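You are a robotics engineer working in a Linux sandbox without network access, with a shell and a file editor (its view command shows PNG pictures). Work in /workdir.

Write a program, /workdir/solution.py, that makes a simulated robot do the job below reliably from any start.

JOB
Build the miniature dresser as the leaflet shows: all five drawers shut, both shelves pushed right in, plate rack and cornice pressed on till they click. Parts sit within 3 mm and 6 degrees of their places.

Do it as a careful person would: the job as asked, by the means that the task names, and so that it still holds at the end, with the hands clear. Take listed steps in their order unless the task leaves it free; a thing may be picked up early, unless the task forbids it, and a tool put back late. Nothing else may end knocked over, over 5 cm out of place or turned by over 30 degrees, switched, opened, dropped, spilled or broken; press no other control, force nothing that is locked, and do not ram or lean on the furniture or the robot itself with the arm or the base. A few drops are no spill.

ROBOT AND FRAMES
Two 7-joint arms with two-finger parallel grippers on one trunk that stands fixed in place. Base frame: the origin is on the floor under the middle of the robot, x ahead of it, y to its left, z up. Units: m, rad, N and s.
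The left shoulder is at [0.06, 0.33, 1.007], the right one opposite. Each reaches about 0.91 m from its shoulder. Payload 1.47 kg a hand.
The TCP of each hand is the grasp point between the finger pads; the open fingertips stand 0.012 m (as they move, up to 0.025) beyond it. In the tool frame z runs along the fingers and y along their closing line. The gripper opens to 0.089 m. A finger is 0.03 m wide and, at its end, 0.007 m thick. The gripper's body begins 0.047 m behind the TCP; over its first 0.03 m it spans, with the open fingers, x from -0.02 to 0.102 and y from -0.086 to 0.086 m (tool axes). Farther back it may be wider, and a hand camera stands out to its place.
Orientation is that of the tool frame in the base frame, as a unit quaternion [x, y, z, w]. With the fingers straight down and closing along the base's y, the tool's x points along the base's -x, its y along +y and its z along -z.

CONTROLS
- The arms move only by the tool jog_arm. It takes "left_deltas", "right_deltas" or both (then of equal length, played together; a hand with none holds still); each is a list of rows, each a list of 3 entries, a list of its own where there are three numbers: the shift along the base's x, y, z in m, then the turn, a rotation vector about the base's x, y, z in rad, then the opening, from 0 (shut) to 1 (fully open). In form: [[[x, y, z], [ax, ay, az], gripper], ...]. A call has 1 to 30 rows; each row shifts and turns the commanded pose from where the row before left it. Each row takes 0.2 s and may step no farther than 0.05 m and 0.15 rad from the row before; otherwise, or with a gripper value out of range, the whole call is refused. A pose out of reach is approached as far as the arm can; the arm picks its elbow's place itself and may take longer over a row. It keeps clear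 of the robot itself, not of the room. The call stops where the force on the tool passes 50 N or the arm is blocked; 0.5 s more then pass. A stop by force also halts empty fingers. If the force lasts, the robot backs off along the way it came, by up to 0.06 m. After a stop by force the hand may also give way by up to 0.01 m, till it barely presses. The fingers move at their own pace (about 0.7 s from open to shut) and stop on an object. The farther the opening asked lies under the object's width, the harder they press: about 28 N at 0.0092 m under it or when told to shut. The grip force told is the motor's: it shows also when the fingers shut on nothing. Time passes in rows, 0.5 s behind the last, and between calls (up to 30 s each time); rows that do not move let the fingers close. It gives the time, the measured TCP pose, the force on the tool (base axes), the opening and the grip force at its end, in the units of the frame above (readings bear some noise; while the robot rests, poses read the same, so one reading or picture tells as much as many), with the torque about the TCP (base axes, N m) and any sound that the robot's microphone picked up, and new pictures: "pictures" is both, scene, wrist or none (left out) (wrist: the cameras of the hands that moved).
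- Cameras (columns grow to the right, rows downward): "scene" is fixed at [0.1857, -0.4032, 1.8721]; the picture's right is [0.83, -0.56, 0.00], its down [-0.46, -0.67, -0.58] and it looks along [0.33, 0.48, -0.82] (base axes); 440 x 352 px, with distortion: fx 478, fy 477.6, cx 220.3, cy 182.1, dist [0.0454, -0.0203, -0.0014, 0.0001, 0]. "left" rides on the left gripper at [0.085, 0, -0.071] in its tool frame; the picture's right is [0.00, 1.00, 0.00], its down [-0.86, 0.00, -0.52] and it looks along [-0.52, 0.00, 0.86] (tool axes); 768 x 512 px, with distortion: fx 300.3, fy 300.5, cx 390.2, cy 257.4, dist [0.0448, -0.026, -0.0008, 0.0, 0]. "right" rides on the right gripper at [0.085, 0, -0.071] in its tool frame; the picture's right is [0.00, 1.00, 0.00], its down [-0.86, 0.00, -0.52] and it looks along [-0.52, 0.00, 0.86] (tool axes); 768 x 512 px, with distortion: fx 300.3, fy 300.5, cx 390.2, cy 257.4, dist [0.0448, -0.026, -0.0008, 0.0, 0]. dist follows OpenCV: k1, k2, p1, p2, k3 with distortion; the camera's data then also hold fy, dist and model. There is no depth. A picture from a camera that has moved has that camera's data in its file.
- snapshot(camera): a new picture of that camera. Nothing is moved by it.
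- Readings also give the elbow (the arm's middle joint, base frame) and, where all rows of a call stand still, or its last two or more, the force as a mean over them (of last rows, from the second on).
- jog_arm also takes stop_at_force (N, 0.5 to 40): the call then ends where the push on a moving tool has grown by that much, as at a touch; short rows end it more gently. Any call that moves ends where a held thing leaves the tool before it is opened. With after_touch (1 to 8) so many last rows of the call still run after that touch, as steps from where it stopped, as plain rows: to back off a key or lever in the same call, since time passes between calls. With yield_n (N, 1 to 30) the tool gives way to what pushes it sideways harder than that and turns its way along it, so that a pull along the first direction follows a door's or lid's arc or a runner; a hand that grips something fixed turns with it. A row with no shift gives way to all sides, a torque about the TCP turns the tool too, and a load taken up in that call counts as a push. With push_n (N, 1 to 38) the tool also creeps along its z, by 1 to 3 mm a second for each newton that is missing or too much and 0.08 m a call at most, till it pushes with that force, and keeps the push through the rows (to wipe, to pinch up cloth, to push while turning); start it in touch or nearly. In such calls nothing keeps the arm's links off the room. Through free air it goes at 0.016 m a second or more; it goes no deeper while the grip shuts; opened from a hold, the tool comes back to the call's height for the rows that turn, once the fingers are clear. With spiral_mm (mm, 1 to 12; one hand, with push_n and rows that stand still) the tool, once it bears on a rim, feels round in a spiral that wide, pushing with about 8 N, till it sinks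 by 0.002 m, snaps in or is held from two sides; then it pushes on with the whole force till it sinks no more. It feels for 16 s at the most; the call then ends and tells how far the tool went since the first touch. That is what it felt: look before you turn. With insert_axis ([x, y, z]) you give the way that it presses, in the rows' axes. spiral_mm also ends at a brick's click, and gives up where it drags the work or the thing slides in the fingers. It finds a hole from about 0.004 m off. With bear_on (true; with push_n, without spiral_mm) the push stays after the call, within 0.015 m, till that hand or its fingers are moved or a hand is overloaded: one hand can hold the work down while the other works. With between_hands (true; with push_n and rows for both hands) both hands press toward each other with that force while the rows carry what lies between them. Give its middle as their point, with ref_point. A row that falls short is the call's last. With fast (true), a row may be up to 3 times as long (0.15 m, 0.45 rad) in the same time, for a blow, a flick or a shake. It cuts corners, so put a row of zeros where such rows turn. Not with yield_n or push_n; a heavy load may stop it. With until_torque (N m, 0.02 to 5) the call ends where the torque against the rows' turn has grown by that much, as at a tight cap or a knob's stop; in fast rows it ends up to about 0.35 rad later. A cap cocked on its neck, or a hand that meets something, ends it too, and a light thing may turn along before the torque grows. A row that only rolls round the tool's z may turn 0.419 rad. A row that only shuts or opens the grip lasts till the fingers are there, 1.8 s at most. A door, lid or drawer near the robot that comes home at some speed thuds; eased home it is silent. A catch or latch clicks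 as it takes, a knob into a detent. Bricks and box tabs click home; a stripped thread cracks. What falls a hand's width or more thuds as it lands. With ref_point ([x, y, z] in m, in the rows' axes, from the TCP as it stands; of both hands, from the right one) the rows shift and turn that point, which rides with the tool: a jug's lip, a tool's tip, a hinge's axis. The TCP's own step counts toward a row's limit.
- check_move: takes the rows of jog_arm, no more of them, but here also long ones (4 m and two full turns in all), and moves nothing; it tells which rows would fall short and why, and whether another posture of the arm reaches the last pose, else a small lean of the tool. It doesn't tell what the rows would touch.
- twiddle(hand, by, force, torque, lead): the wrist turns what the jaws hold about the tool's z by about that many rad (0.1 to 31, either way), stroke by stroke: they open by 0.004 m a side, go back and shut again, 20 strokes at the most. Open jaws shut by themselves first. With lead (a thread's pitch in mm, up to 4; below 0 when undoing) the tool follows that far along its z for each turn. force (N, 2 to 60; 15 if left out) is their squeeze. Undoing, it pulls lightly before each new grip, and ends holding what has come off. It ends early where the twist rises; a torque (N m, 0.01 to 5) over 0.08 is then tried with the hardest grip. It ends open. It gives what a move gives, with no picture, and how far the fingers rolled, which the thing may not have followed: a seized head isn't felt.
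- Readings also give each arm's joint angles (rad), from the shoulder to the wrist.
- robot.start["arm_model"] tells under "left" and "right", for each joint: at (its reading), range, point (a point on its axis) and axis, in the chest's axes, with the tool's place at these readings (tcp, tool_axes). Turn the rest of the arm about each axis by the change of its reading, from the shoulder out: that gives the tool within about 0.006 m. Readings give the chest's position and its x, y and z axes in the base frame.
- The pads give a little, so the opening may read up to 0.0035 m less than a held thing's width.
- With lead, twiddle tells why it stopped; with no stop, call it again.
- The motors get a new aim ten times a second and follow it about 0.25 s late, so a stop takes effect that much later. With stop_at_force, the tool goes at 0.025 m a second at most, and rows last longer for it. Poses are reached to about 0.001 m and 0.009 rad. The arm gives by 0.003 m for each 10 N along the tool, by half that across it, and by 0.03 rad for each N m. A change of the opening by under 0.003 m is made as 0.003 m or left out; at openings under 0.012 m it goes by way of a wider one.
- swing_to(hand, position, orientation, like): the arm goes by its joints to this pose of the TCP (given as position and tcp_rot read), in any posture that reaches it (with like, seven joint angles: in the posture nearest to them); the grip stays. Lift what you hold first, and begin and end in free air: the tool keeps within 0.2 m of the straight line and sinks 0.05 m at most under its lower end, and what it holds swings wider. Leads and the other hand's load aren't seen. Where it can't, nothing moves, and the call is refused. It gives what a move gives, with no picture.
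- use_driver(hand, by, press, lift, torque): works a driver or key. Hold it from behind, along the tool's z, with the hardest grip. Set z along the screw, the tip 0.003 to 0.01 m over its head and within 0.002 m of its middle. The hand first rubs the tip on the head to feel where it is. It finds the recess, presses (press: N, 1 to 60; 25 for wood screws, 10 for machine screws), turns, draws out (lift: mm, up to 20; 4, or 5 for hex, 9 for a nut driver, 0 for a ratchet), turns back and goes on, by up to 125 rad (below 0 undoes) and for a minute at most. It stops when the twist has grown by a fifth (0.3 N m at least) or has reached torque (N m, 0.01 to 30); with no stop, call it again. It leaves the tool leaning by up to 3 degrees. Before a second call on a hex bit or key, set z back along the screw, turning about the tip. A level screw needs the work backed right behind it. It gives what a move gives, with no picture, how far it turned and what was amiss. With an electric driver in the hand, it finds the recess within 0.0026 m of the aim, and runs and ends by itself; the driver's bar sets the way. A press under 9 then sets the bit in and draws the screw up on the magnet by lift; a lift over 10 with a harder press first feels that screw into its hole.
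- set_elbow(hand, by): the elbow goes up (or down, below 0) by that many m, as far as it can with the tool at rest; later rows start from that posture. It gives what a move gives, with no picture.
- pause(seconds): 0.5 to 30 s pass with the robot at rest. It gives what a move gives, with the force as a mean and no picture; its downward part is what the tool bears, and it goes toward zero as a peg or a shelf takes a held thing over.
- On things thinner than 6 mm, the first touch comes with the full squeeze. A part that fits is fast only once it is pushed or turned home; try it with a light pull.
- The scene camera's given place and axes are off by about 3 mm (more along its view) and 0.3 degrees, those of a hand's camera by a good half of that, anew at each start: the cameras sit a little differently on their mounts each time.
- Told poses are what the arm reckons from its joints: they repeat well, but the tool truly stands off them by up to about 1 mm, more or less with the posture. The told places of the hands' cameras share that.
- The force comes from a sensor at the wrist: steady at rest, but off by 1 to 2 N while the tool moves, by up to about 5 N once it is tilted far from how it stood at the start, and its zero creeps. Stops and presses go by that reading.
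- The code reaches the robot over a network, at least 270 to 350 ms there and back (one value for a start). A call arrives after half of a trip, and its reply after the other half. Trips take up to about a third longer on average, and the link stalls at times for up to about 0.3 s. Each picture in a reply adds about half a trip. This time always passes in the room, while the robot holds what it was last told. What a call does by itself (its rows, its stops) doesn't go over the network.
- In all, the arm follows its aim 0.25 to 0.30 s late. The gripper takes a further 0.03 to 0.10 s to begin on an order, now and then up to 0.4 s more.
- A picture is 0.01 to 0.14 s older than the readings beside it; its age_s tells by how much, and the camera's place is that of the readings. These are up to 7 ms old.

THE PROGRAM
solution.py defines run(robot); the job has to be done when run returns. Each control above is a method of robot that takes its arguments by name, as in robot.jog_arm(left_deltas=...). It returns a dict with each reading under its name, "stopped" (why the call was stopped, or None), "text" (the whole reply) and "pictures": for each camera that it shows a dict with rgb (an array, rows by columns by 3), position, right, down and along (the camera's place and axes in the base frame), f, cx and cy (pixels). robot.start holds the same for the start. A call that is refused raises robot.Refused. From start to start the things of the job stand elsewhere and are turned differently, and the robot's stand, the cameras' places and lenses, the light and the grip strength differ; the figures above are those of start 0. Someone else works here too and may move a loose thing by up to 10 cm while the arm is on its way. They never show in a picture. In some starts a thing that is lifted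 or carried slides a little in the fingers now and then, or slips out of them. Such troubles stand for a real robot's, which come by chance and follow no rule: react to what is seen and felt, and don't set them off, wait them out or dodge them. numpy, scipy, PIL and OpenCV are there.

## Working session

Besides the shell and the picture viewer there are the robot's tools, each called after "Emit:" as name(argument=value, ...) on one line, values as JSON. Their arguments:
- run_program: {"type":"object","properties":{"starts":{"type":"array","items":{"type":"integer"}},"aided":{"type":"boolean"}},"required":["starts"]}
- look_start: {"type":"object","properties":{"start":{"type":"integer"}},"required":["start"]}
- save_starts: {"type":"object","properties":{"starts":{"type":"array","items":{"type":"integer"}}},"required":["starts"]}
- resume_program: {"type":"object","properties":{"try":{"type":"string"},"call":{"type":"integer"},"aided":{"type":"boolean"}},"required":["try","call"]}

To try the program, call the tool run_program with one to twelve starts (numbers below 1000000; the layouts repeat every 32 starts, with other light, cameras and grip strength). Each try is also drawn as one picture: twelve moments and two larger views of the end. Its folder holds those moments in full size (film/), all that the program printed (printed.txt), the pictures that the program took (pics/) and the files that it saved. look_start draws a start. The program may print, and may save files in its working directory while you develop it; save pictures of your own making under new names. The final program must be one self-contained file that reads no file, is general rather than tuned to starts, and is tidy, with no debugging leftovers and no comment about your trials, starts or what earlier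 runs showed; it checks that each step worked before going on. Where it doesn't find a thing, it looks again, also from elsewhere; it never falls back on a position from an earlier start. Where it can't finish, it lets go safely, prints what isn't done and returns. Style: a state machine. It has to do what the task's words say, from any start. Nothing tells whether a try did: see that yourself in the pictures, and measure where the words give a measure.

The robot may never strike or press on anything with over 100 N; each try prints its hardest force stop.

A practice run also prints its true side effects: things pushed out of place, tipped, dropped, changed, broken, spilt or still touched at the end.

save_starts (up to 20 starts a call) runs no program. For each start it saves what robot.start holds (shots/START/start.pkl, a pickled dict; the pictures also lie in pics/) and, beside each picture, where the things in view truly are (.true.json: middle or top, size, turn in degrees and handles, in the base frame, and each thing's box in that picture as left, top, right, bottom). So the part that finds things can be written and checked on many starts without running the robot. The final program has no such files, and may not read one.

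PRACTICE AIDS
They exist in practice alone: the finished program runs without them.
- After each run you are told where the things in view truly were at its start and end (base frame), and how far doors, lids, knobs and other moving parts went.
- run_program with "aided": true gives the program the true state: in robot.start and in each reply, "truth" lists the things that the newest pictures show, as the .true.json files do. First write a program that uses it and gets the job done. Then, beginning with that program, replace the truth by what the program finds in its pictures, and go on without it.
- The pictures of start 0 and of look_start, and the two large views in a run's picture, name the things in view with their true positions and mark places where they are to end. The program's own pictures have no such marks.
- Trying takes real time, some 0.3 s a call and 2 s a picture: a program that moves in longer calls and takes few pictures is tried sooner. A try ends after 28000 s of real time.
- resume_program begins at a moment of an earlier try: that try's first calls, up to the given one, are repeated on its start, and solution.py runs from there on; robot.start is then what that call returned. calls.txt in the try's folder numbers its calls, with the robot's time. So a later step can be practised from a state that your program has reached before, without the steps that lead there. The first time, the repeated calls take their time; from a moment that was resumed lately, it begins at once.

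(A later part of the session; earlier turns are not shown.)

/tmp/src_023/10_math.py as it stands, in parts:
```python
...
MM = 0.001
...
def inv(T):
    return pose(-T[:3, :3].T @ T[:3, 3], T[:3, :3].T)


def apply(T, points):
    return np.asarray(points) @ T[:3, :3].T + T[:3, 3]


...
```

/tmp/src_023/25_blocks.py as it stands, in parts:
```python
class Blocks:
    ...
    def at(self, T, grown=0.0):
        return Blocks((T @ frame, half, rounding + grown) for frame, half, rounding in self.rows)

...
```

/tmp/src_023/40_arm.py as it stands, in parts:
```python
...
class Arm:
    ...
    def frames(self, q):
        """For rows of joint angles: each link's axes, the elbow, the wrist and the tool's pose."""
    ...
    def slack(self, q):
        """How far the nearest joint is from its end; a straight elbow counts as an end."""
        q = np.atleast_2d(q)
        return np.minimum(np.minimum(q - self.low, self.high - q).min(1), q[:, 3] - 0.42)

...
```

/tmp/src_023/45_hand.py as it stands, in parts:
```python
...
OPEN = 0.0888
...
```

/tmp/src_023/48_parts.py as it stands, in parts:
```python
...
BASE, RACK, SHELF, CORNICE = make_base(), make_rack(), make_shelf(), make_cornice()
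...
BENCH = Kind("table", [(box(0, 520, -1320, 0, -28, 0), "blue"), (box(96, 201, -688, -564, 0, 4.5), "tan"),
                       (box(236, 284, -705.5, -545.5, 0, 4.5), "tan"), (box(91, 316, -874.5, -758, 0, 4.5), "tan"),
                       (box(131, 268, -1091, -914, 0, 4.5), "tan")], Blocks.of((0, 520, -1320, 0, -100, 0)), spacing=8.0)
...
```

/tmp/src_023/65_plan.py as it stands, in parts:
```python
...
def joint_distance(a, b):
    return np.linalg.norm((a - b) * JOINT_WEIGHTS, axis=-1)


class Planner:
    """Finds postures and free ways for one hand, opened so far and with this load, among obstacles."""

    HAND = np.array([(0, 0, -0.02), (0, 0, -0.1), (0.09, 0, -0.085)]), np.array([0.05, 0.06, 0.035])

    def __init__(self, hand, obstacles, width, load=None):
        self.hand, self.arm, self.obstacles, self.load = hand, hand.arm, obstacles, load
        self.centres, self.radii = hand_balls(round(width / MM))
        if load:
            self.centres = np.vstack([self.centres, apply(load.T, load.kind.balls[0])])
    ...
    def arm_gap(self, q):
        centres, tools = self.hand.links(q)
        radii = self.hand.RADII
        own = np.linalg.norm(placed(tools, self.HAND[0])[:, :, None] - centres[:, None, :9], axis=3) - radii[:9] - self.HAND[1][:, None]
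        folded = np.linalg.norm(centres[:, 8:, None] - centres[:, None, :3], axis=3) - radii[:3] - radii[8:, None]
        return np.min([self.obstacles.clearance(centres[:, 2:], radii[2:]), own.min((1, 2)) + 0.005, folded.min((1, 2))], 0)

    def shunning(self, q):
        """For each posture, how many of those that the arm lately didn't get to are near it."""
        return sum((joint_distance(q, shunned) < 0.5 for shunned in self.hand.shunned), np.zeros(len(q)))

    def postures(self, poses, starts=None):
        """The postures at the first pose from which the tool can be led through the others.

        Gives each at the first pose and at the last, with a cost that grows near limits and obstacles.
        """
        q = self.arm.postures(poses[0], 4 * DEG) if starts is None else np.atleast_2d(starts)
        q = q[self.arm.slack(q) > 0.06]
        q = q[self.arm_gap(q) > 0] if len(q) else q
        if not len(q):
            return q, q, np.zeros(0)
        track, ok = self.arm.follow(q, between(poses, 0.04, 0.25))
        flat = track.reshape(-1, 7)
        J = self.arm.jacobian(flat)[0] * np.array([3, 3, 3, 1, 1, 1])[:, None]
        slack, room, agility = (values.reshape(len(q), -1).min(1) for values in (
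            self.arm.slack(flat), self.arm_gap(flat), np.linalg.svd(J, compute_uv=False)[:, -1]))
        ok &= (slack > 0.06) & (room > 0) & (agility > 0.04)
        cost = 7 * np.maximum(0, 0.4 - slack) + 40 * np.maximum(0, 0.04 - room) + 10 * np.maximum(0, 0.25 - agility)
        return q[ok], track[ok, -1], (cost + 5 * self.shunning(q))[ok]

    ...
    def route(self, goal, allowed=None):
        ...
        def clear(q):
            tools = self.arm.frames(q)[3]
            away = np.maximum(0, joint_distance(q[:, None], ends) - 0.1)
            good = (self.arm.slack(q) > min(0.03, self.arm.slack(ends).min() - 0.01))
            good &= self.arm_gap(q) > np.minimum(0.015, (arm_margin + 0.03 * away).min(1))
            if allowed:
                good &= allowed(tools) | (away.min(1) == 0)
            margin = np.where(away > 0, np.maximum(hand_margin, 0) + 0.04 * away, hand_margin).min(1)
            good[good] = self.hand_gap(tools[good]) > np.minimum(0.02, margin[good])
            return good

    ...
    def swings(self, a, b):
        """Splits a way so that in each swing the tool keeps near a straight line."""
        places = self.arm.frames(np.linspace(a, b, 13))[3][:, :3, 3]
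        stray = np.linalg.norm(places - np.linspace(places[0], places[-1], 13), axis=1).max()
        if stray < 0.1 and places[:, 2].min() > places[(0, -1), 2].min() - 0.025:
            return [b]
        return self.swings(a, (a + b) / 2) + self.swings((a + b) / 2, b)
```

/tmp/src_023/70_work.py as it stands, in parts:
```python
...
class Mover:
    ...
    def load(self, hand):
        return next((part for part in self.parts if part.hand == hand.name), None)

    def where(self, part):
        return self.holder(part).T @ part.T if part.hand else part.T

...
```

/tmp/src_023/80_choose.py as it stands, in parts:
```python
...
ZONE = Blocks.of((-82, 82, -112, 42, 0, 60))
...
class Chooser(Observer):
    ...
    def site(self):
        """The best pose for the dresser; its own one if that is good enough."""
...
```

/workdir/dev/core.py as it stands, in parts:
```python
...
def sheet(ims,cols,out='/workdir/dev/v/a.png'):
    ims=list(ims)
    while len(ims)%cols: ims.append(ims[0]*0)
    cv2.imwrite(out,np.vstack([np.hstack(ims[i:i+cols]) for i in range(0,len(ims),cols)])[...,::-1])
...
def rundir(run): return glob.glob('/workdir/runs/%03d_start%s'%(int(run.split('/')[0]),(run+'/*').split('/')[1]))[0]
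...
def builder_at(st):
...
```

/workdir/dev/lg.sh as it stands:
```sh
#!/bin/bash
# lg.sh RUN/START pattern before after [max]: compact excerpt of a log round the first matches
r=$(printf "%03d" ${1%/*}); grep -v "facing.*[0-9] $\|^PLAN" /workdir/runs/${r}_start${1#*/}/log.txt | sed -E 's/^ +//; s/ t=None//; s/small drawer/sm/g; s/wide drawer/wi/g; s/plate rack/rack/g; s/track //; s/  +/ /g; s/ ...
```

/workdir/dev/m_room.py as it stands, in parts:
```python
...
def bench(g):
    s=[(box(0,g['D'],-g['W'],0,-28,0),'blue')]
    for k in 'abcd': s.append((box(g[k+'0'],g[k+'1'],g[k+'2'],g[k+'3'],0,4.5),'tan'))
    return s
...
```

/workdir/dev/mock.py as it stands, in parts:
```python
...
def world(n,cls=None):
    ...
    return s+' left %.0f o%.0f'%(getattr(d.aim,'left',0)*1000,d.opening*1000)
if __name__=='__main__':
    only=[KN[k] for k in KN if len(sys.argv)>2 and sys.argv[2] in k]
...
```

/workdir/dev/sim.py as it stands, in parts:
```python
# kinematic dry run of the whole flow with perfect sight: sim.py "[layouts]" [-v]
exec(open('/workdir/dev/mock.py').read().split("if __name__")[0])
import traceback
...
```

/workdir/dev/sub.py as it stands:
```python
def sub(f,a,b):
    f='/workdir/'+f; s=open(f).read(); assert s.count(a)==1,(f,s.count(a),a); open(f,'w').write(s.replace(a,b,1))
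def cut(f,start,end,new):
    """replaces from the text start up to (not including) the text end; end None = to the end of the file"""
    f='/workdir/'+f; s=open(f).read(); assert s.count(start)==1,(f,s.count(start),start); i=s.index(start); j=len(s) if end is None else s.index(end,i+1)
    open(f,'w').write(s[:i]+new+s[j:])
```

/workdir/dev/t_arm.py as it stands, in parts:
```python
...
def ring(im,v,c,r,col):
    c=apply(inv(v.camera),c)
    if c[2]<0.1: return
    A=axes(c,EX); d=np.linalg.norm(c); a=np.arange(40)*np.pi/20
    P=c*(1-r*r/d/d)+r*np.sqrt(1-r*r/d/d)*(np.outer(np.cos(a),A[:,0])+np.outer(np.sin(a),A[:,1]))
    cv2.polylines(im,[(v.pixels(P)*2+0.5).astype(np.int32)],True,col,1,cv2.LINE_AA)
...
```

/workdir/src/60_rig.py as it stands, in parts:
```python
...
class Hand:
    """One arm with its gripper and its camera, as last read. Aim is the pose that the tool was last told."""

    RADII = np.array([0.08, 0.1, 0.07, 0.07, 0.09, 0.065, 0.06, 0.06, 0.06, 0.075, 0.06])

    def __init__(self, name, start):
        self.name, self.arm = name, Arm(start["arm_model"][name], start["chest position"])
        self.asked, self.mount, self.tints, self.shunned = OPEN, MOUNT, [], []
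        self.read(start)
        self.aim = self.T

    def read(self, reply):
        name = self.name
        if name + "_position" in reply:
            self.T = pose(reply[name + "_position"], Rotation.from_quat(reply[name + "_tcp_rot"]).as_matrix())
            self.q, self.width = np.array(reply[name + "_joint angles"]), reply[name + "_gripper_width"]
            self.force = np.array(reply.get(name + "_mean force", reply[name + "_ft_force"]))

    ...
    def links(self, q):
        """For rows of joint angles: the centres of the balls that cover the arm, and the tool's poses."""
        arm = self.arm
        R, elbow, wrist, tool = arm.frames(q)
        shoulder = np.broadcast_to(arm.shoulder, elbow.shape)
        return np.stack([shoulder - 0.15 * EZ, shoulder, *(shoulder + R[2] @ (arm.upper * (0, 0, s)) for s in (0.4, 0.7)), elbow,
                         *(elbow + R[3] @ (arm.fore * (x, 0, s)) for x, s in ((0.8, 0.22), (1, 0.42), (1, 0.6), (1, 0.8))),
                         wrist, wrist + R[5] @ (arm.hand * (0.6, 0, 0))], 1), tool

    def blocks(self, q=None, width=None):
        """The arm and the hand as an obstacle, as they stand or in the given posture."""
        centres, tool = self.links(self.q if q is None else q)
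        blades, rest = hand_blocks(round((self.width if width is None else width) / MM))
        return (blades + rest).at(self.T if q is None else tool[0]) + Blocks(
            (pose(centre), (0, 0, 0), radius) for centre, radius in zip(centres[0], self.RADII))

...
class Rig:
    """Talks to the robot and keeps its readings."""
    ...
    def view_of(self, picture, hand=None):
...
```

```bash
cd /workdir; cat > /tmp/e.py <<'E'
exec(open('/workdir/dev/sub.py').read())
sub('src/60_rig.py','''    RADII = np.array([0.08, 0.1, 0.07, 0.07, 0.09, 0.065, 0.06, 0.06, 0.06, 0.075, 0.06])
''','''    # The balls that cover the arm: the link that carries each, its place from that link's joint and its radius (mm).
    # They run from the foot to the hand. The last ones cover what stands out sideways, and are mirrored for the left arm.
    BALLS = np.array([(0, 0, 0, -150, 75), (0, 0, 0, 0, 90), (2, 0, 0, 117, 65), (2, 0, 0, 205, 65), (3, 0, 5, 0, 75),
                      (3, -62, 0, 75, 65), (3, -78, 0, 144, 60), (3, -78, 0, 205, 60), (3, -78, 0, 274, 50), (5, 0, 5, 0, 70), (5, -50, 0, 0, 65),
                      (1, 0, 65, 0, 68), (1, 0, 70, 95, 62), (3, 0, -70, 0, 68), (3, -55, -60, 50, 60),
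                      (4, 0, -45, -105, 45), (4, 0, -55, -55, 45), (4, 0, -50, 0, 56)])
    RADII = BALLS[:, 4] * MM
''')
cut('src/60_rig.py','''        arm = self.arm
        R, elbow, wrist, tool = arm.frames(q)''','''    def blocks(self, q=None''','''        R, elbow, wrist, tool = self.arm.frames(q)
        joints = [self.arm.shoulder] * 3 + [elbow, wrist, wrist]
        places = self.BALLS[:, 1:4] * (1, self.arm.sign[0], 1) * MM
        return np.stack([joints[link] + R[link] @ place for link, place in zip(self.BALLS[:, 0], places)], 1), tool

''')
sub('src/65_plan.py','''centres[:, 8:, None] - centres[:, None, :3], axis=3) - radii[:3] - radii[8:, None]''','''centres[:, 8:11, None] - centres[:, None, :3], axis=3) - radii[:3] - radii[8:11, None]''')
E
python3 /tmp/e.py; python3 dev/t_arm.py 26/2 2 3 6 7 8 9 10 11 12; python3 - <<'E'
import cv2
im=cv2.imread('/workdir/dev/v/a.png'); h=im.shape[0]//5
t=[im[(i//2)*h:(i//2+1)*h,(i%2)*760:(i%2+1)*760] for i in range(9)]
import numpy as np
cv2.imwrite('/workdir/dev/v/a.png',cv2.resize(np.vstack([np.hstack(t[i:i+3]) for i in (0,3,6)]),None,fx=0.75,fy=0.75,interpolation=cv2.INTER_AREA))
E
```

```text
2 [ 1.    0.25 -0.66  1.26 -2.47 -1.29 -2.18] 0.0
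3 [0.2  1.15 1.61 1.04 2.34 2.23 2.56] 0.0
6 [-1.49 -0.18  1.5   1.71  1.84  1.26  0.26] 0.0
7 [-1.83 -0.54  1.98  2.18 -1.26 -1.31 -0.46] 0.0
8 [-1.19 -0.27  2.33  2.24 -0.78  2.09 -1.32] 0.0
9 [ 0.96  0.38 -0.54  2.14 -2.29  1.5   1.3 ] 0.0
10 [ 2.1   0.63 -2.04  1.38  0.76  1.69  2.18] 0.0
11 [ 1.34  0.86 -1.98  1.46 -0.58 -0.94  1.42] 0.0
12 [ 2.04  0.54 -1.6   1.99 -0.33  2.24 -2.46] 0.0
```

View /workdir/dev/v/a.png

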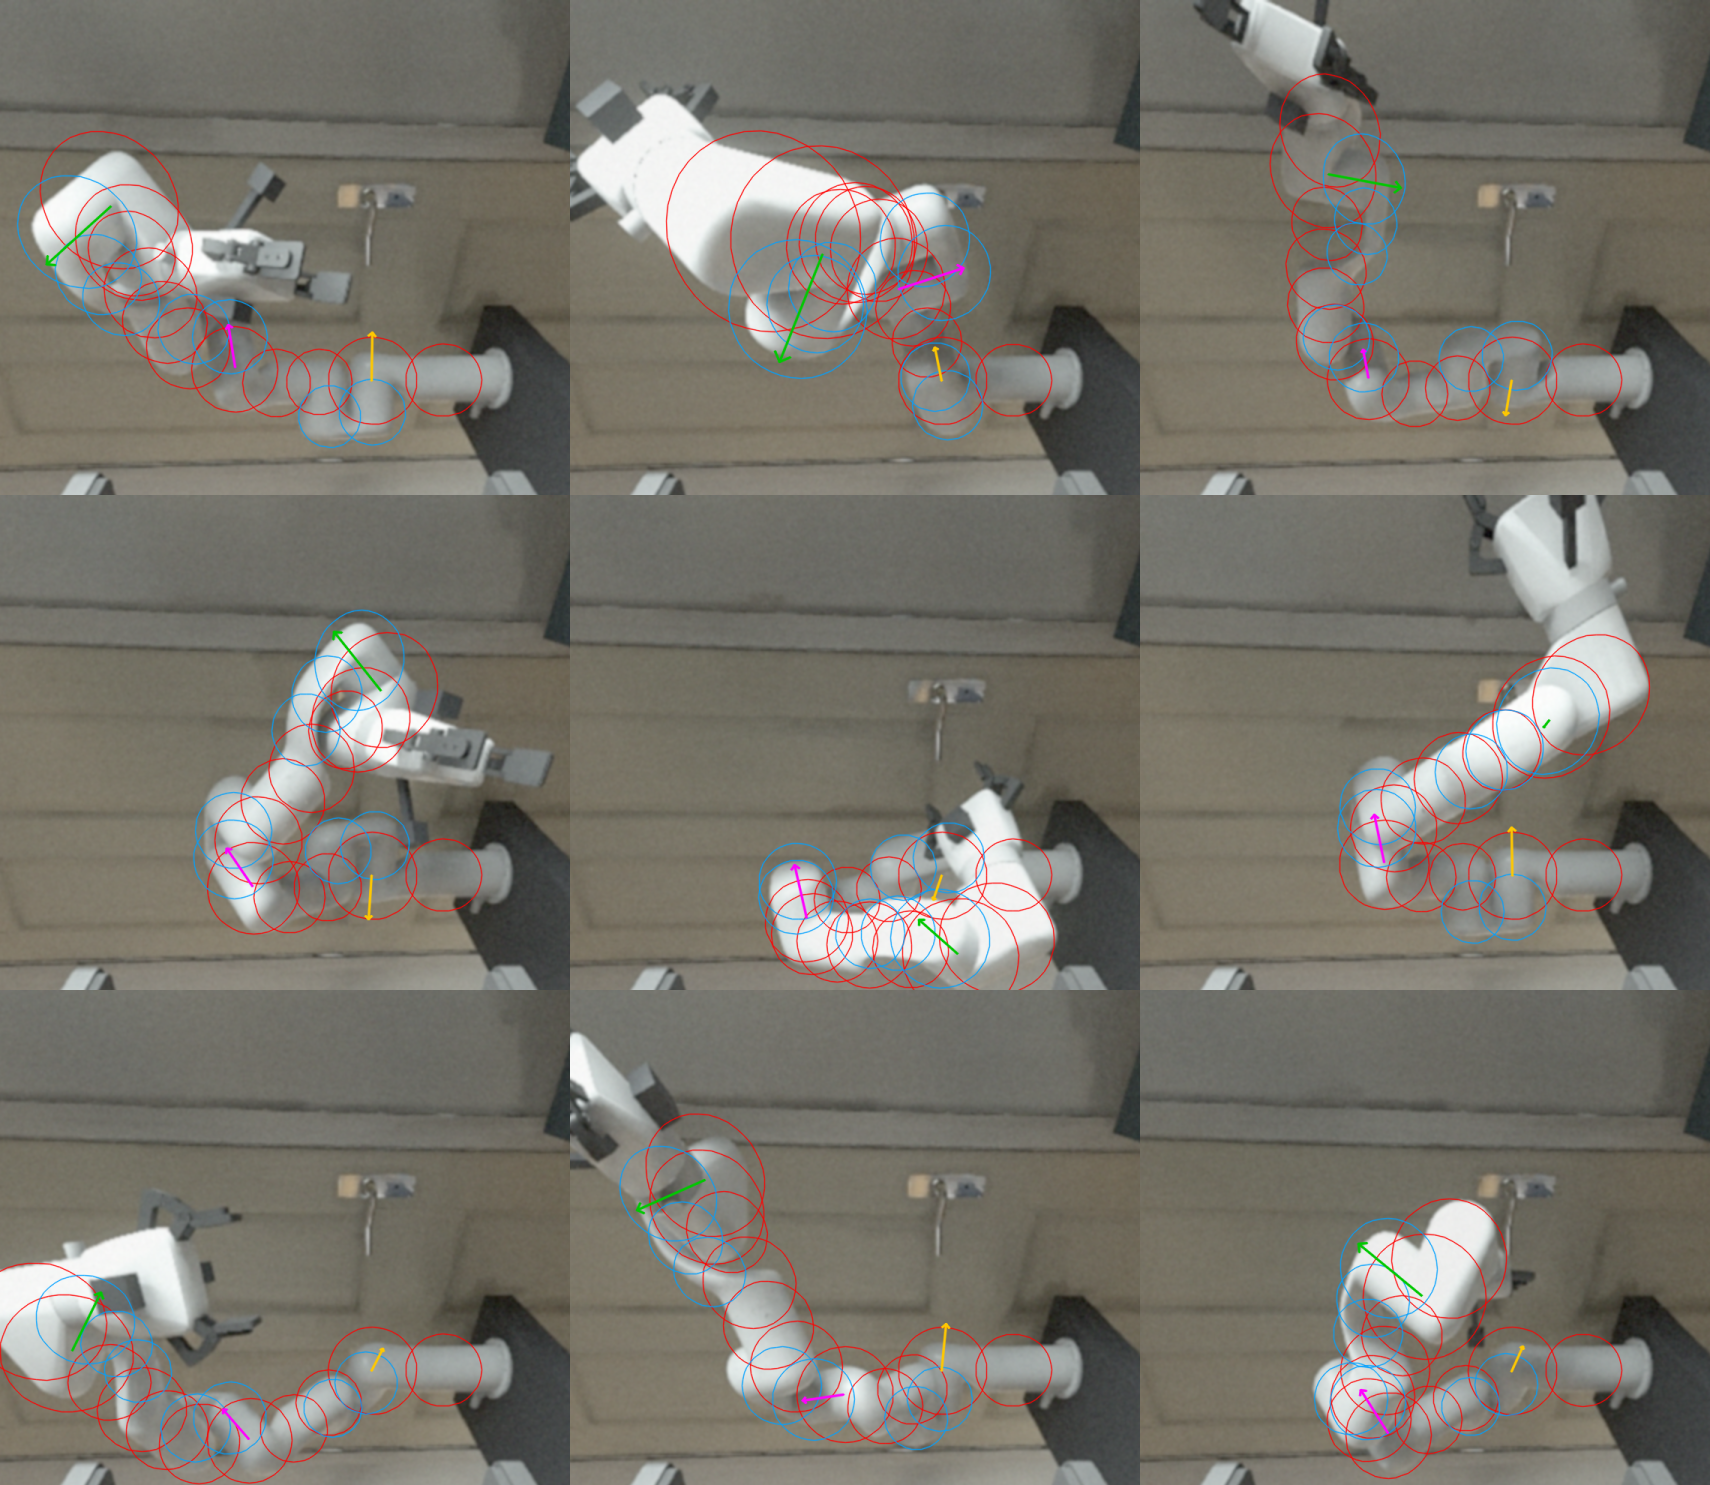

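```bash
cd /workdir; sed -i 's/(3, -55, -60, 50, 60),/(3, -68, -60, 45, 64),/' src/60_rig.py; cat > /tmp/e.py <<'E'
exec(open('/workdir/dev/t_arm.py').read().split("if __name__")[0])
from types import SimpleNamespace as NS
ims=[]
for n in (0,5,11,17):
    st=pickle.load(open(f'/workdir/shots/{n}/start.pkl','rb')); rig=Rig(NS(start=st)); v=rig.view_of(st['pictures']['scene'])
    im=(255*(np.clip(v.image,0,255)/255)**0.8).astype(np.uint8); im=cv2.resize(im,None,fx=2,fy=2,interpolation=cv2.INTER_CUBIC)
    for h in rig.hands:
        for i,(c,r) in enumerate(zip(h.links(h.q)[0][0],h.RADII)): ring(im,v,c,r,(255,0,0) if i<11 else (0,160,255))
    ims.append(im)
sheet(ims,2)
E
python3 /tmp/e.py
```

```text
(no output)
```

View /workdir/dev/v/a.png

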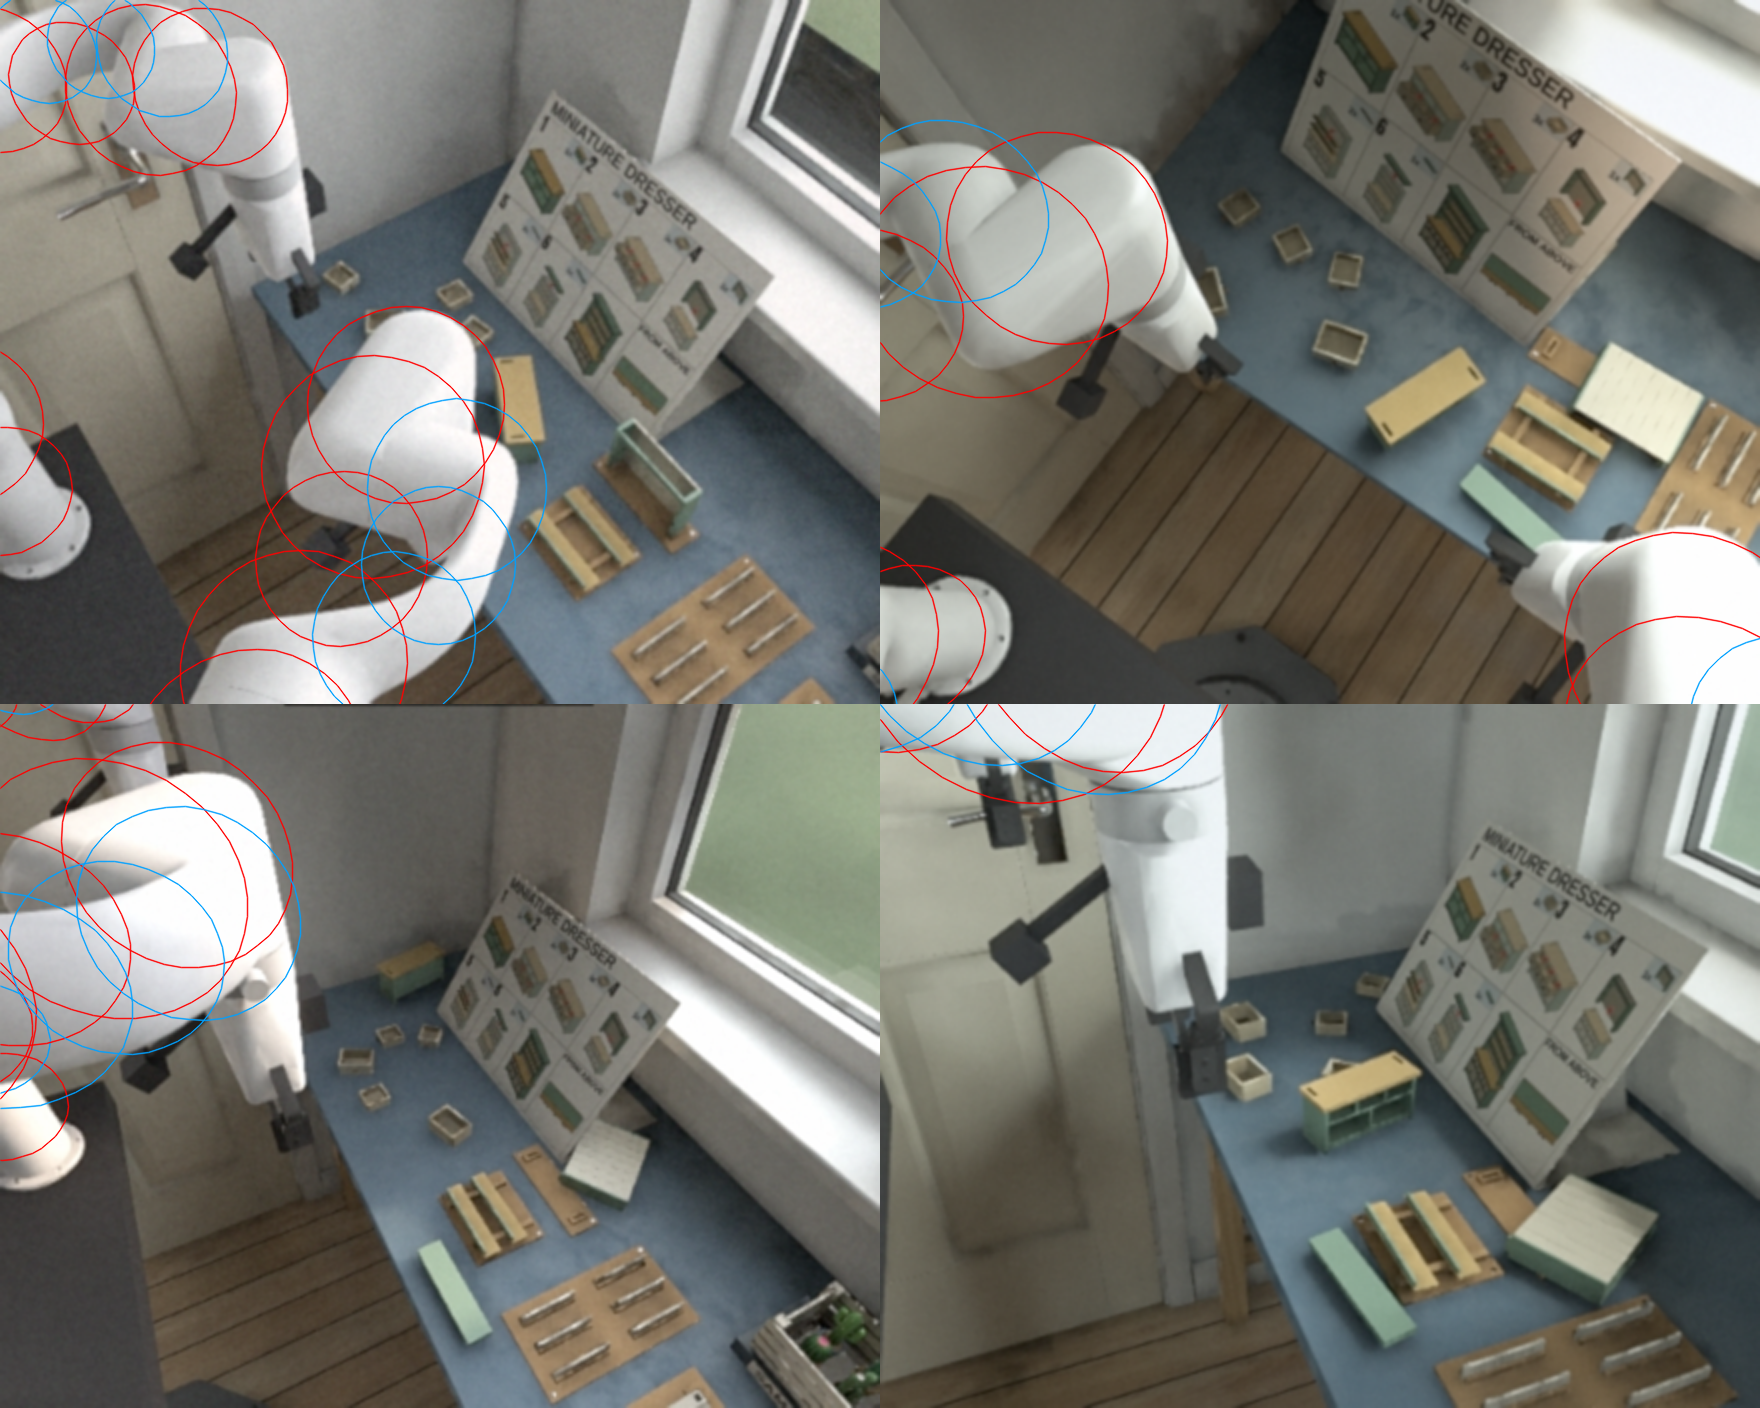

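```bash
cd /workdir; head -c 2500 runs/026_start2/log.txt; echo; grep -n "no free way\|refused" runs/023_start*/log.txt | cut -c1-170 | head -30; cat > /tmp/e.py <<'E'
exec(open('/workdir/dev/core.py').read())
for run in ('23/16','23/19'):
  out=[]
  for f in sorted(glob.glob(rundir(run)+'/v*.pkl')):
    st=pickle.load(open(f,'rb'))['state']
    if not out: w=builder_at(st); P=Planner(w.hands[0],w.room,OPEN); out=[0]
    g=P.arm_gap(st['q'][0])[0]
    if g<0.003: out.append((f[-7:-4],round(g*1000)))
  print(run,out)
E
python3 /tmp/e.py
```

```text
ORIENT None call 0 t=0.0 cpu 0
  TROUBLE the left arm has taken another posture call 12 v 2
    refused left [1.0, 0.25, -0.66, 1.26, -2.47, -1.29, -2.18] [1.24, 0.63, -0.81, 1.84, -0.66, -1.3, -1.66] [1.56, -0.81, -1.63, 1.61, 0.68, 1.68, -0.11] armgap 50.0 handgap 80.0 now [-0.04, 0.17, 0.85, 2.0, 2.34, 0.75, 1.18] the left arm has taken another
  TROUBLE the left arm has no free way call 12 v 2
  TROUBLE the left arm has taken another posture call 19 v 4
    refused left [0.65, 1.78, 2.73, 1.48, 2.49, 2.22, -2.17] [0.45, 1.74, 2.43, 1.39, 1.07, 2.35, -0.96] [1.56, -0.81, -1.63, 1.61, 0.68, 1.68, -0.11] armgap -10.0 handgap 80.0 now [0.16, 1.18, 1.68, 1.35, 1.74, 2.93, -1.1] the left arm has taken another
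    swing left calls 1 len 1.13 dev 0.59 [0.16, 1.18, 1.68, 1.35, 1.74, 2.93, -1.1] [0.33, 1.6, 2.16, 1.73, 2.06, 2.51, 0.44]
  TROUBLE the left arm has taken another posture call 22 v 5
    refused left [0.18, 1.34, 1.98, 1.78, 2.57, 2.73, 0.71] [0.68, 1.76, 2.46, 1.55, 0.87, 2.5, 0.09] [1.56, -0.81, -1.63, 1.61, 0.68, 1.68, -0.11] armgap -1.0 handgap 80.0 now [0.42, 1.38, 2.02, 1.45, 1.02, 2.86, -0.29] the left arm has taken another
  TROUBLE the left arm has taken another posture call 23 v 5
    refused left [0.42, 1.38, 2.02, 1.45, 1.02, 2.86, -0.29] [0.27, 1.81, 2.65, 1.19, 0.56, 1.41, -2.53] [1.56, -0.81, -1.63, 1.61, 0.68, 1.68, -0.11] armgap 50.0 handgap 80.0 now [-1.95, -0.93, 2.03, 1.13, -2.0, 2.2, -1.78] the left arm has taken another
  TROUBLE the left arm has taken another posture call 39 v 8
    refused left [-1.19, -0.27, 2.33, 2.24, -0.78, 2.09, -1.32] [-1.44, -0.97, 1.72, 2.26, -1.77, 2.19, -1.67] [1.56, -0.81, -1.63, 1.61, 0.68, 1.68, -0.11] armgap -6.0 handgap 80.0 now [0.56, 0.22, -0.18, 2.38, -3.0, 2.82, -2.44] the left arm has taken another
    swing left calls 1 len 1.14 dev 0.60 [1.59, 0.9, -2.17, 1.38, 0.24, 0.31, 1.97] [1.13, 1.12, -2.28, 1.4, -0.43, -1.08, 1.83]
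    call 48 swing_to STOP stopped (left hand): the arm was blocked; the commanded pose is now the measured one [] {} [([-2.9, -1.3, -0.2], 88.8), ([-0.3, -4.1, -4.6], 88.8)]
    swing left calls 1 len 0.95 dev 2.27 [1.34, 0.86, -1.98, 1.46, -0.58, -0.94, 1.42] [1.47, 0.92, -1.46, 2.01, 0.33, -0.95, 1.19]
  TROUBLE the left arm was stopped (stopped (left hand): the arm was blocked; the commanded pose is now the measured one) call 48 v 11
    call 55 swing_to STOP stopped (left hand): the arm was blocked; the commanded pose is now the measured one [] {} [([-0.2, -1.4, -0
runs/023_start12/log.txt:344:  TROUBLE the robot refused a move (it found no way there; nothing moved) call 471 v 98
runs/023_start12/log.txt:345:    refused right [0.72, 0.99, -1.23, 1.7, -1.5, -0.89, -0.1] [0.69, 0.82, -0.74, 1.47, -0.6, 0.07, -0.35] [0.56, -0.56, -0.2, 2.1, -0.11, 1.
runs/023_start12/log.txt:350:  TROUBLE the robot refused a move (it found no way there; nothing moved) call 471 v 98
runs/023_start12/log.txt:351:    refused right [0.72, 0.99, -1.23, 1.7, -1.5, -0.89, -0.1] [0.68, 0.8, -0.71, 1.48, -0.62, 0.09, -0.35] [0.56, -0.56, -0.2, 2.1, -0.11, 1.
runs/023_start12/log.txt:356:  TROUBLE the robot refused a move (it found no way there; nothing moved) call 471 v 98
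runs/023_start12/log.txt:357:    refused right [0.72, 0.99, -1.23, 1.7, -1.5, -0.89, -0.1] [0.68, 0.8, -0.71, 1.48, -0.62, 0.09, -0.35] [0.56, -0.56, -0.2, 2.1, -0.11, 1.
runs/023_start12/log.txt:362:  TROUBLE the robot refused a move (it found no way there; nothing moved) call 472 v 98
runs/023_start12/log.txt:363:    refused right [0.73, 0.96, -1.27, 1.65, -1.58, -0.92, -0.01] [0.69, 0.78, -0.73, 1.45, -0.66, 0.08, -0.31] [0.56, -0.56, -0.2, 2.1, -0.11
runs/023_start12/log.txt:384:  TROUBLE the left arm has no free way call 491 v 101
runs/023_start15/log.txt:257:  TROUBLE the robot refused a move (it found no way there; nothing moved) call 342 v 73
runs/023_start15/log.txt:258:    refused right [0.2, 0.77, 0.22, 1.41, -0.2, 0.99, 2.06] [0.48, 0.6, -0.28, 1.59, -1.73, -0.1, 0.05] [0.86, 0.67, -1.01, 1.64, 1.29, 1.4, 
runs/023_start15/log.txt:263:  TROUBLE the robot refused a move (it found no way there; nothing moved) call 342 v 73
runs/023_start15/log.txt:264:    refused right [0.2, 0.77, 0.22, 1.41, -0.2, 0.99, 2.06] [0.31, 0.68, -0.05, 1.48, -1.3, 0.24, 0.89] [0.86, 0.67, -1.01, 1.64, 1.29, 1.4, 
runs/023_start15/log.txt:269:  TROUBLE the robot refused a move (it found no way there; nothing moved) call 343 v 73
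runs/023_start15/log.txt:270:    refused right [0.3, 0.67, -0.04, 1.51, -1.1, 0.41, 1.0] [0.42, 0.57, -0.35, 1.62, -1.99, -0.18, -0.06] [0.86, 0.67, -1.01, 1.64, 1.29, 1.
runs/023_start15/log.txt:275:  TROUBLE the robot refused a move (it found no way there; nothing moved) call 346 v 73
runs/023_start15/log.txt:276:    refused right [0.28, 0.62, -0.01, 1.51, -1.04, 0.45, 0.92] [0.4, 0.58, -0.22, 1.57, -1.8, -0.12, 0.19] [0.56, -0.56, -0.2, 2.1, -0.11, 1.
runs/023_start19/log.txt:135:  TROUBLE the robot refused a move (it found no way there; nothing moved) call 159 v 40
runs/023_start19/log.txt:136:    refused left [0.39, 0.31, -0.15, 2.16, -1.71, 0.3, -1.17] [0.66, 0.44, -0.6, 1.76, -2.55, -0.77, -1.01] [0.84, -0.61, -0.39, 2.1, -0.22, 
runs/023_start19/log.txt:141:  TROUBLE the robot refused a move (it found no way there; nothing moved) call 159 v 40
runs/023_start19/log.txt:142:    refused left [0.39, 0.31, -0.15, 2.16, -1.71, 0.3, -1.17] [0.25, 0.04, -0.28, 2.45, -2.73, 0.18, -2.66] [0.84, -0.61, -0.39, 2.1, -0.22, 
runs/023_start19/log.txt:147:  TROUBLE the robot refused a move (it found no way there; nothing moved) call 159 v 40
runs/023_start19/log.txt:148:    refused left [0.39, 0.31, -0.15, 2.16, -1.71, 0.3, -1.17] [0.46, 0.53, -0.69, 1.81, -2.26, -0.24, -1.32] [0.84, -0.61, -0.39, 2.1, -0.22,
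runs/023_start19/log.txt:153:  TROUBLE the robot refused a move (it found no way there; nothing moved) call 160 v 40
runs/023_start19/log.txt:154:    refused left [0.38, 0.24, -0.14, 2.18, -1.57, 0.3, -1.33] [0.87, 0.19, -0.88, 2.03, -2.66, -0.67, -0.22] [0.84, -0.61, -0.39, 2.1, -0.22,
runs/023_start19/log.txt:159:  TROUBLE the robot refused a move (it found no way there; nothing moved) call 161 v 40
runs/023_start19/log.txt:160:    refused left [0.37, 0.17, -0.13, 2.2, -1.42, 0.31, -1.49] [0.8, 0.43, -0.13, 1.8, 0.15, -0.04, 1.25] [0.84, -0.61, -0.39, 2.1, -0.22, 1.6
runs/023_start19/log.txt:165:  TROUBLE the robot refused a move (it found no way there; nothing moved) call 162 v 40
runs/023_start19/log.txt:166:    refused left [0.36, 0.1, -0.11, 2.21, -1.27, 0.34, -1.65] [0.78, 0.44, -0.25, 1.86, 0.32, 0.24, 2.49] [0.84, -0.61, -0.39, 2.1, -0.22, 1.
runs/023_start19/log.txt:171:  TROUBLE the robot refused a move (it found no way there; nothing moved) call 163 v 40
23/16 [0, ('003', -8), ('004', -9), ('005', -9), ('006', -9), ('012', -9), ('015', -22), ('016', -23), ('017', -23), ('018', -6), ('034', -8), ('035', -8), ('048', -7), ('104', -7), ('140', -8)]
23/19 [0, ('019', -2), ('020', 1), ('021', -19), ('022', -19), ('023', -19), ('024', -19), ('025', -9), ('026', -4), ('073', -5), ('084', -4), ('098', -2), ('108', -5), ('118', -8), ('129', -7), ('140', -1), ('152', -1), ('165', -5)]
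```

```bash
cd /workdir; cat > /tmp/e.py <<'E'
exec(open('/workdir/dev/core.py').read())
Q=[]
for f in sorted(glob.glob('/workdir/runs/0[12][38]_start*/s0*.pkl')):
    st=pickle.load(open(f,'rb')); Q.append(st['q'])
Q=np.array(Q); print(Q.shape)
for h in (0,1):
    q=np.unique(Q[:,h].round(2),axis=0); print(len(q)); print(np.percentile(q,[0,1,3,10,50,90,97,99,100],axis=0).round(2))
E
python3 /tmp/e.py; sed -n 372,392p runs/023_start12/log.txt | cut -c1-260
```

```text
(1284, 2, 7)
1004
[[-1.99 -1.3  -2.47  0.53 -3.04 -1.23 -2.84]
 [-0.77 -0.85 -1.88  1.03 -2.69 -1.14 -2.61]
 [-0.45 -0.62 -1.55  1.17 -2.59 -0.92 -2.48]
 [-0.15  0.18 -1.38  1.34 -1.17  0.34 -1.97]
 [ 0.73  0.62 -0.55  1.94  0.56  0.92  1.08]
 [ 1.58  1.14  0.43  2.38  2.2   1.5   2.38]
 [ 1.92  1.4   0.82  2.5   2.43  1.62  2.64]
 [ 2.43  1.53  1.48  2.57  2.61  1.75  2.7 ]
 [ 2.84  1.71  2.    2.73  2.83  2.09  2.86]]
723
[[-1.44 -1.6  -2.22  0.74 -2.62 -1.26 -2.66]
 [-1.12 -1.46 -1.93  1.02 -2.19 -1.25 -2.65]
 [-1.06 -1.33 -1.85  1.15 -1.94 -1.16 -2.64]
 [-0.49 -0.66 -1.56  1.33 -1.33 -0.03 -2.44]
 [ 0.73  0.59 -0.24  1.88  0.01  0.83 -0.69]
 [ 2.16  1.04  1.15  2.25  1.71  1.46  2.18]
 [ 2.52  1.27  1.5   2.44  2.37  1.64  2.53]
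 [ 2.62  1.33  1.67  2.56  2.58  1.7   2.6 ]
 [ 2.81  1.77  1.88  2.76  2.62  2.57  2.98]]
    closed 33.9 (34.0..34.0) [ 0.49 -0.58 -1.51]
    track v101 cornice left  [0.7 -0.2 0.3|0.0 -0.2 0.1] r1.24
    facing cornice 311 -> 311 
PLAN cornice call 486 t=None cpu 254
DELIVER cornice call 486 t=None cpu 254
    move cornice l c1.6 pick - g[67. -3. 21.] o44 table (0.627 0.237 0.736 y-180 t0) o50
    call 491 swing_to STOP stopped (left hand): the arm was blocked (upper arm on something outside); the commanded pose is now the measured one [] {} [([1.2, -0.2, -2.0], 33.9), ([0.2, 0.2, 0.6], 44.1)]
  TROUBLE the left arm was stopped (stopped (left hand): the arm was blocked (upper arm on something outside); the commanded pose is now) call 491 v 101
RECOVER cornice call 491 t=1136.4 cpu 264
PLAN cornice call 491 t=1136.4 cpu 264
DELIVER cornice call 491 t=1136.4 cpu 264
    move cornice l c1.8 pick - g[67. -3. 21.] o44 table (0.627 0.237 0.736 y-180 t0) o50
  TROUBLE the left arm has no free way call 491 v 101
RECOVER cornice call 491 t=1136.4 cpu 272
PLAN cornice call 491 t=1136.4 cpu 272
DELIVER cornice call 491 t=1136.4 cpu 272
    touch 6 False moved 41.1 short 0.9 [ 0.1 -0.5 -0.1]
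    LOSE cornice (0.661 0.237 0.797 y-135 t75) v 101
PLAN cornice call 498 t=1160.8 cpu 274
SURVEY cornice call 498 t=1160.8 cpu 274
    facing cornice 0 -> 133 
```

```bash
cd /workdir; cat > /tmp/e.py <<'E'
exec(open('/workdir/dev/sub.py').read())
sub('src/65_plan.py','''class Planner:
''','''def awkwardness(q):
    """How far the wrist is bent back or the upper arm is lowered. Swings to such postures tend to go astray."""
    return np.maximum(0, 0.4 - q[..., 5]) + np.maximum(0, np.abs(q[..., 1]) - 1.3)


class Planner:
''')
sub('src/65_plan.py','''(cost + 5 * self.shunning(q))[ok]''','''(cost + 5 * self.shunning(q) + 1.5 * awkwardness(q))[ok]''')
sub('src/65_plan.py','''            good = (self.arm.slack(q) > min(0.03, self.arm.slack(ends).min() - 0.01))
''','''            good = (self.arm.slack(q) > min(0.1, self.arm.slack(ends).min() - 0.01)) & (awkwardness(q) < awkwardness(ends).max() + 0.2)
''')
sub('src/65_plan.py','''            margin = np.where(away > 0, np.maximum(hand_margin, 0) + 0.04 * away, hand_margin).min(1)
''','''            margin = np.minimum(np.maximum(hand_margin, 0) + 0.04 * away, hand_margin + 0.15 * away).min(1)
''')
sub('src/65_plan.py','''        """Splits a way so that in each swing the tool keeps near a straight line."""''','''        """Splits a way so that each swing is short, and the tool keeps near a straight line in it."""''')
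sub('src/65_plan.py','''        if stray < 0.1 and places[:, 2].min() > places[(0, -1), 2].min() - 0.025:''','''        short = joint_distance(a, b) < (0.6 if awkwardness(b) else 1.6)
        if short and stray < 0.1 and places[:, 2].min() > places[(0, -1), 2].min() - 0.025:''')
E
python3 /tmp/e.py; W=200 dev/lg.sh 23/14 "move" 0 0 40; echo; W=200 dev/lg.sh 23/24 "move" 0 0 24; ls runs/023_start14/s0* | head -40 | xargs -n1 basename | tr '\n' ' '
```

```text
move cornice NONE
--
move cornice r c10.8 pick 1,34,4.45,0 g[ 5. -3. 27.] o50 -> l 2,19,1.83,0 g[-46. -27. 4.] at [ 0.63 -0.16 0.88] table (0.714 0.048 0.743 y-180 t90) o25
--
move cornice r c10.6 pick 1,34,4.45,0 g[ 5. -3. 27.] o50 -> l 2,19,1.83,0 g[-46. -27. 4.] at [ 0.63 -0.16 0.88] table (0.714 0.048 0.743 y-180 t90) o25
--
move cornice NONE
touch 6 False moved 39.9 short 0.3 [-0.2 -0.1 -0.2]
--
move cornice NONE
--
move cornice r c10.5 pick 1,34,4.45,0 g[ 5. -3. 27.] o50 -> l 2,19,1.83,0 g[-46. -27. 4.] at [ 0.63 -0.16 0.88] table (0.714 0.048 0.743 y-180 t90) o25
--
move cornice r c10.6 pick 1,34,4.45,0 g[ 5. -3. 27.] o50 -> l 2,19,1.83,0 g[-46. -27. 4.] at [ 0.63 -0.16 0.88] table (0.714 0.048 0.743 y-180 t90) o25
--
move cornice NONE
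touch 6 False moved 39.6 short 0.4 [-0.1 0. -0.5]
--
move cornice NONE
--
move cornice r c10.5 pick 1,34,4.45,0 g[ 5. -3. 27.] o50 -> l 2,19,1.83,0 g[-46. -27. 4.] at [ 0.63 -0.16 0.88] table (0.714 0.048 0.743 y-180 t90) o25
--
move cornice r c10.6 pick 1,34,4.45,0 g[ 5. -3. 27.] o50 -> l 2,19,1.83,0 g[-46. -27. 4.] at [ 0.63 -0.16 0.88] table (0.714 0.048 0.743 y-180 t90) o25
--
move cornice NONE
touch 6 False moved 39.9 short 0.8 [ 0. 0.1 -0.1]
--
move cornice NONE
--
move cornice r c10.5 pick 1,34,4.45,0 g[ 5. -3. 27.] o50 -> l 2,19,1.83,0 g[-46. -27. 4.] at [ 0.63 -0.16 0.88] table (0.714 0.048 0.743 y-180 t90) o25
--
move cornice r c10.6 pick 1,34,4.45,0 g[ 5. -3. 27.] o50 -> l 2,19,1.83,0 g[-46. -27. 4.] at [ 0.63 -0.16 0.88] table (0.714 0.048 0.743 y-180 t90) o25
--
move cornice NONE
touch 6 False moved 39.7 short 0.6 [-0.2 0.1 -0.4]
--
move cornice NONE
--
move cornice r c10.5 pick 1,34,4.45,0 g[ 5. -3. 27.] o50 -> l 2,19,1.83,0 g[-46. -27. 4.] at [ 0.63 -0.16 0.88] table (0.714 0.048 0.743 y-180 t90) o25
--
move cornice r c10.6 pick 1,34,4.45,0 g[ 5. -3. 27.] o50 -> l 2,19,1.83,0 g[-46. -27. 4.] at [ 0.63 -0.16 0.88] table (0.714 0.048 0.743 y-180 t90) o25
--
move cornice NONE
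touch 6 False moved 40 short 0.6 [ 0.1 0.1 -0.3]
--
move cornice NONE
--
move cornice r c10.5 pick 1,34,4.45,0 g[ 5. -3. 27.] o50 -> l 2,19,1.83,0 g[-46. -27. 4.] at [ 0.63 -0.16 0.88] table (0.714 0.048 0.743 y-180 t90) o25
--
move cornice r c10.6 pick 1,34,4.45,0 g[ 5. -3. 27.] o50 -> l 2,19,1.83,0 g[-46. -27. 4.] at [ 0.63 -0.16 0.88] table (0.714 0.048 0.743 y-180 t90) o25
--
move cornice NONE
touch 6 False moved 40.7 short 0.5 [-0.2 0.3 0. ]
--
move cornice NONE
--
move cornice r c10.5 pick 1,34,4.45,0 g[ 5. -3. 27.] o50 -> l 2,19,1.83,0 g[-46. -27. 4.] at [ 0.63 -0.16 0.88] table (0.714 0.048 0.743 y-180 t90) o25
--
move cornice r c10.6 pick 1,34,4.45,0 g[ 5. -3. 27.] o50 -> l 2,19,1.83,0 g[-46. -27. 4.] at [ 0.63 -0.16 0.88] table (0.714 0.048 0.743 y-180 t90) o25
--
move cornice r c11.0 pick 1,34,4.71,0 g[11. -3. 31.] o50 -> l 2,19,1.83,0 g[-46. -27. 4.] at [ 0.62 -0.17 0.88] table (0.714 0.048 0.743 y-180 t90) o25
--
move cornice NONE
--
move cornice NONE
--
move wi l c5.7 pick 0,58,4.97,0 g[ 0. 20. 33.] o74 table (0.714 0.063 0.729 y-180 t0) o74
--
move wi l c4.0 pick - g[ 0. 19. 32.] o68 table (0.714 0.063 0.729 y-180 t0) o74
--
move base l c0.8 pick 1,51,4.45,3.14 g[ 3. 0. 79.] o67 table (0.650 0.140 0.729 y-125 t0) o67
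--
move base l c0.1 pick - g[ 3. -0. 78.] o61 table (0.650 0.140 0.729 y-125 t0) o67

move cornice NONE
--
move cornice r c7.5 pick 1,34,4.45,3.14 g[16. -3. 27.] o50 -> l 2,19,1.57,3.14 g[-31. -21. 4.] at [ 0.56 -0.16 0.88] table (0.593 0.413 0.744 y-45 t90) o35
--
move cornice r c7.4 pick 1,34,4.45,3.14 g[16. -3. 27.] o50 -> l 2,19,1.57,3.14 g[-31. -21. 4.] at [0.62 0.03 0.87] table (0.593 0.413 0.744 y-45 t90) o35
--
move cornice NONE
touch 6 False moved 40 short 0.8 [-0.2 -0.1 0. ]
--
move cornice NONE
--
move cornice r c7.3 pick 1,34,4.45,3.14 g[16. -3. 27.] o50 -> l 2,19,1.57,3.14 g[-31. -21. 4.] at [ 0.62 07 0.86] table (0.593 0.413 0.744 y-45 t90) o35
--
move cornice r c7.4 pick 1,34,4.45,3.14 g[16. -3. 27.] o50 -> l 2,19,1.57,3.14 g[-31. -21. 4.] at [ 0.56 -0.16 0.88] table (0.593 0.413 0.744 y-45 t90) o35
--
move cornice NONE
touch 6 False moved 40.3 short 0.2 [-0.2 0.2 0. ]
--
move cornice NONE
--
move cornice NONE
--
move cornice NONE
--
move cornice NONE
--
move cornice r c7.3 pick 1,34,4.45,3.14 g[16. -3. 27.] o50 -> l 2,19,1.57,3.14 g[-31. -21. 4.] at [ 0.62 07 0.86] table (0.593 0.413 0.744 y-45 t90) o35
--
move cornice r c7.4 pick 1,34,4.45,3.14 g[16. -3. 27.] o50 -> l 2,19,1.57,3.14 g[-31. -21. 4.] at [ 0.56 -0.16 0.88] table (0.593 0.413 0.744 y-45 t90) o35
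--
move cornice NONE
touch 6 False moved 40.2 short 0.9 [-0.1 0.2 0.1]
--
move cornice NONE
--
move cornice r c7.3 pick 1,34,4.45,3.14 g[16. -3. 27.] o50 -> l 2,19,1.57,3.14 g[-31. -21. 4.] at [ 0.62 07 0.86] table (0.593 0.413 0.744 y-45 t90) o35
--
move cornice r c7.4 pick 1,34,4.45,3.14 g[16. -3. 27.] o50 -> l 2,19,1.57,3.14 g[-31. -21. 4.] at [ 0.56 -0.16 0.88] table (0.593 0.413 0.744 y-45 t90) o35
--
move cornice NONE
touch 6 False moved 39.9 short 0.4 [ 0.1 0.1 -0.2]
--
move cornice NONE
s0017.pkl s0025.pkl s0034.pkl s0037.pkl s0042.pkl s0048.pkl s0057.pkl s0060.pkl s0066.pkl s0072.pkl s0081.pkl s0084.pkl s0090.pkl s0096.pkl s0105.pkl s0108.pkl s0113.pkl s0119.pkl s0128.pkl s0131.pkl s0136.pkl s0142.pkl s0151.pkl s0154.pkl s0160.pkl s0166.pkl s0175.pkl s0181.pkl s0187.pkl s0191.pkl s0201.pkl s0210.pkl s0220.pkl s0227.pkl s0235.pkl s0242.pkl s0250.pkl s0257.pkl s0265.pkl s0273.pkl 
```

```bash
cd /workdir; cat > dev/map.py <<'E'
exec(open('/workdir/dev/mock.py').read().split("if __name__")[0])
def draw(w,site=None,extra=(),label='',sc=520):
    im=np.full((int(0.55*sc),int(1.0*sc),3),255,np.uint8); B=inv(w.bench.T)
    def px(P): P=apply(B,P); return np.c_[(0.02-P[:,1])*sc,(0.53-P[:,0])*sc]
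    def blk(bl,col,th=1):
        for T,h,r in bl.rows:
            P=apply(T,np.array(list(itertools.product((-1,1),repeat=3)))*(np.array(h)+r)); 
            cv2.polylines(im,[cv2.convexHull((px(P)*16).astype(np.int32))],True,col,th,cv2.LINE_AA,4)
    blk(BENCH.blocks.at(w.bench.T),(0,0,255)); blk(w.fixtures,(150,150,150))
    for p in w.parts: blk(p.kind.bulk.at(w.where(p)),{BASE:(200,160,0),RACK:(0,160,160),CORNICE:(0,160,0),SHELF:(200,200,0)}.get(p.plain,(120,70,0)),2)
    if site is not None: blk(ZONE.at(site),(255,0,0))
    for e in extra: blk(e,(255,0,255))
    cv2.putText(im,label,(5,20),0,0.6,(0,0,0),1,cv2.LINE_AA); return im
if __name__=='__main__':
    ims=[]
    for n in eval(sys.argv[1]):
        w=world(n); ims.append(draw(w,w.site(),label='%d x%.2f y%.2f'%(n,*w.bench.T[:2,3]),sc=430))
    sheet(ims,4)
E
python3 dev/map.py "range(32)"
```

```text
(no output)
```

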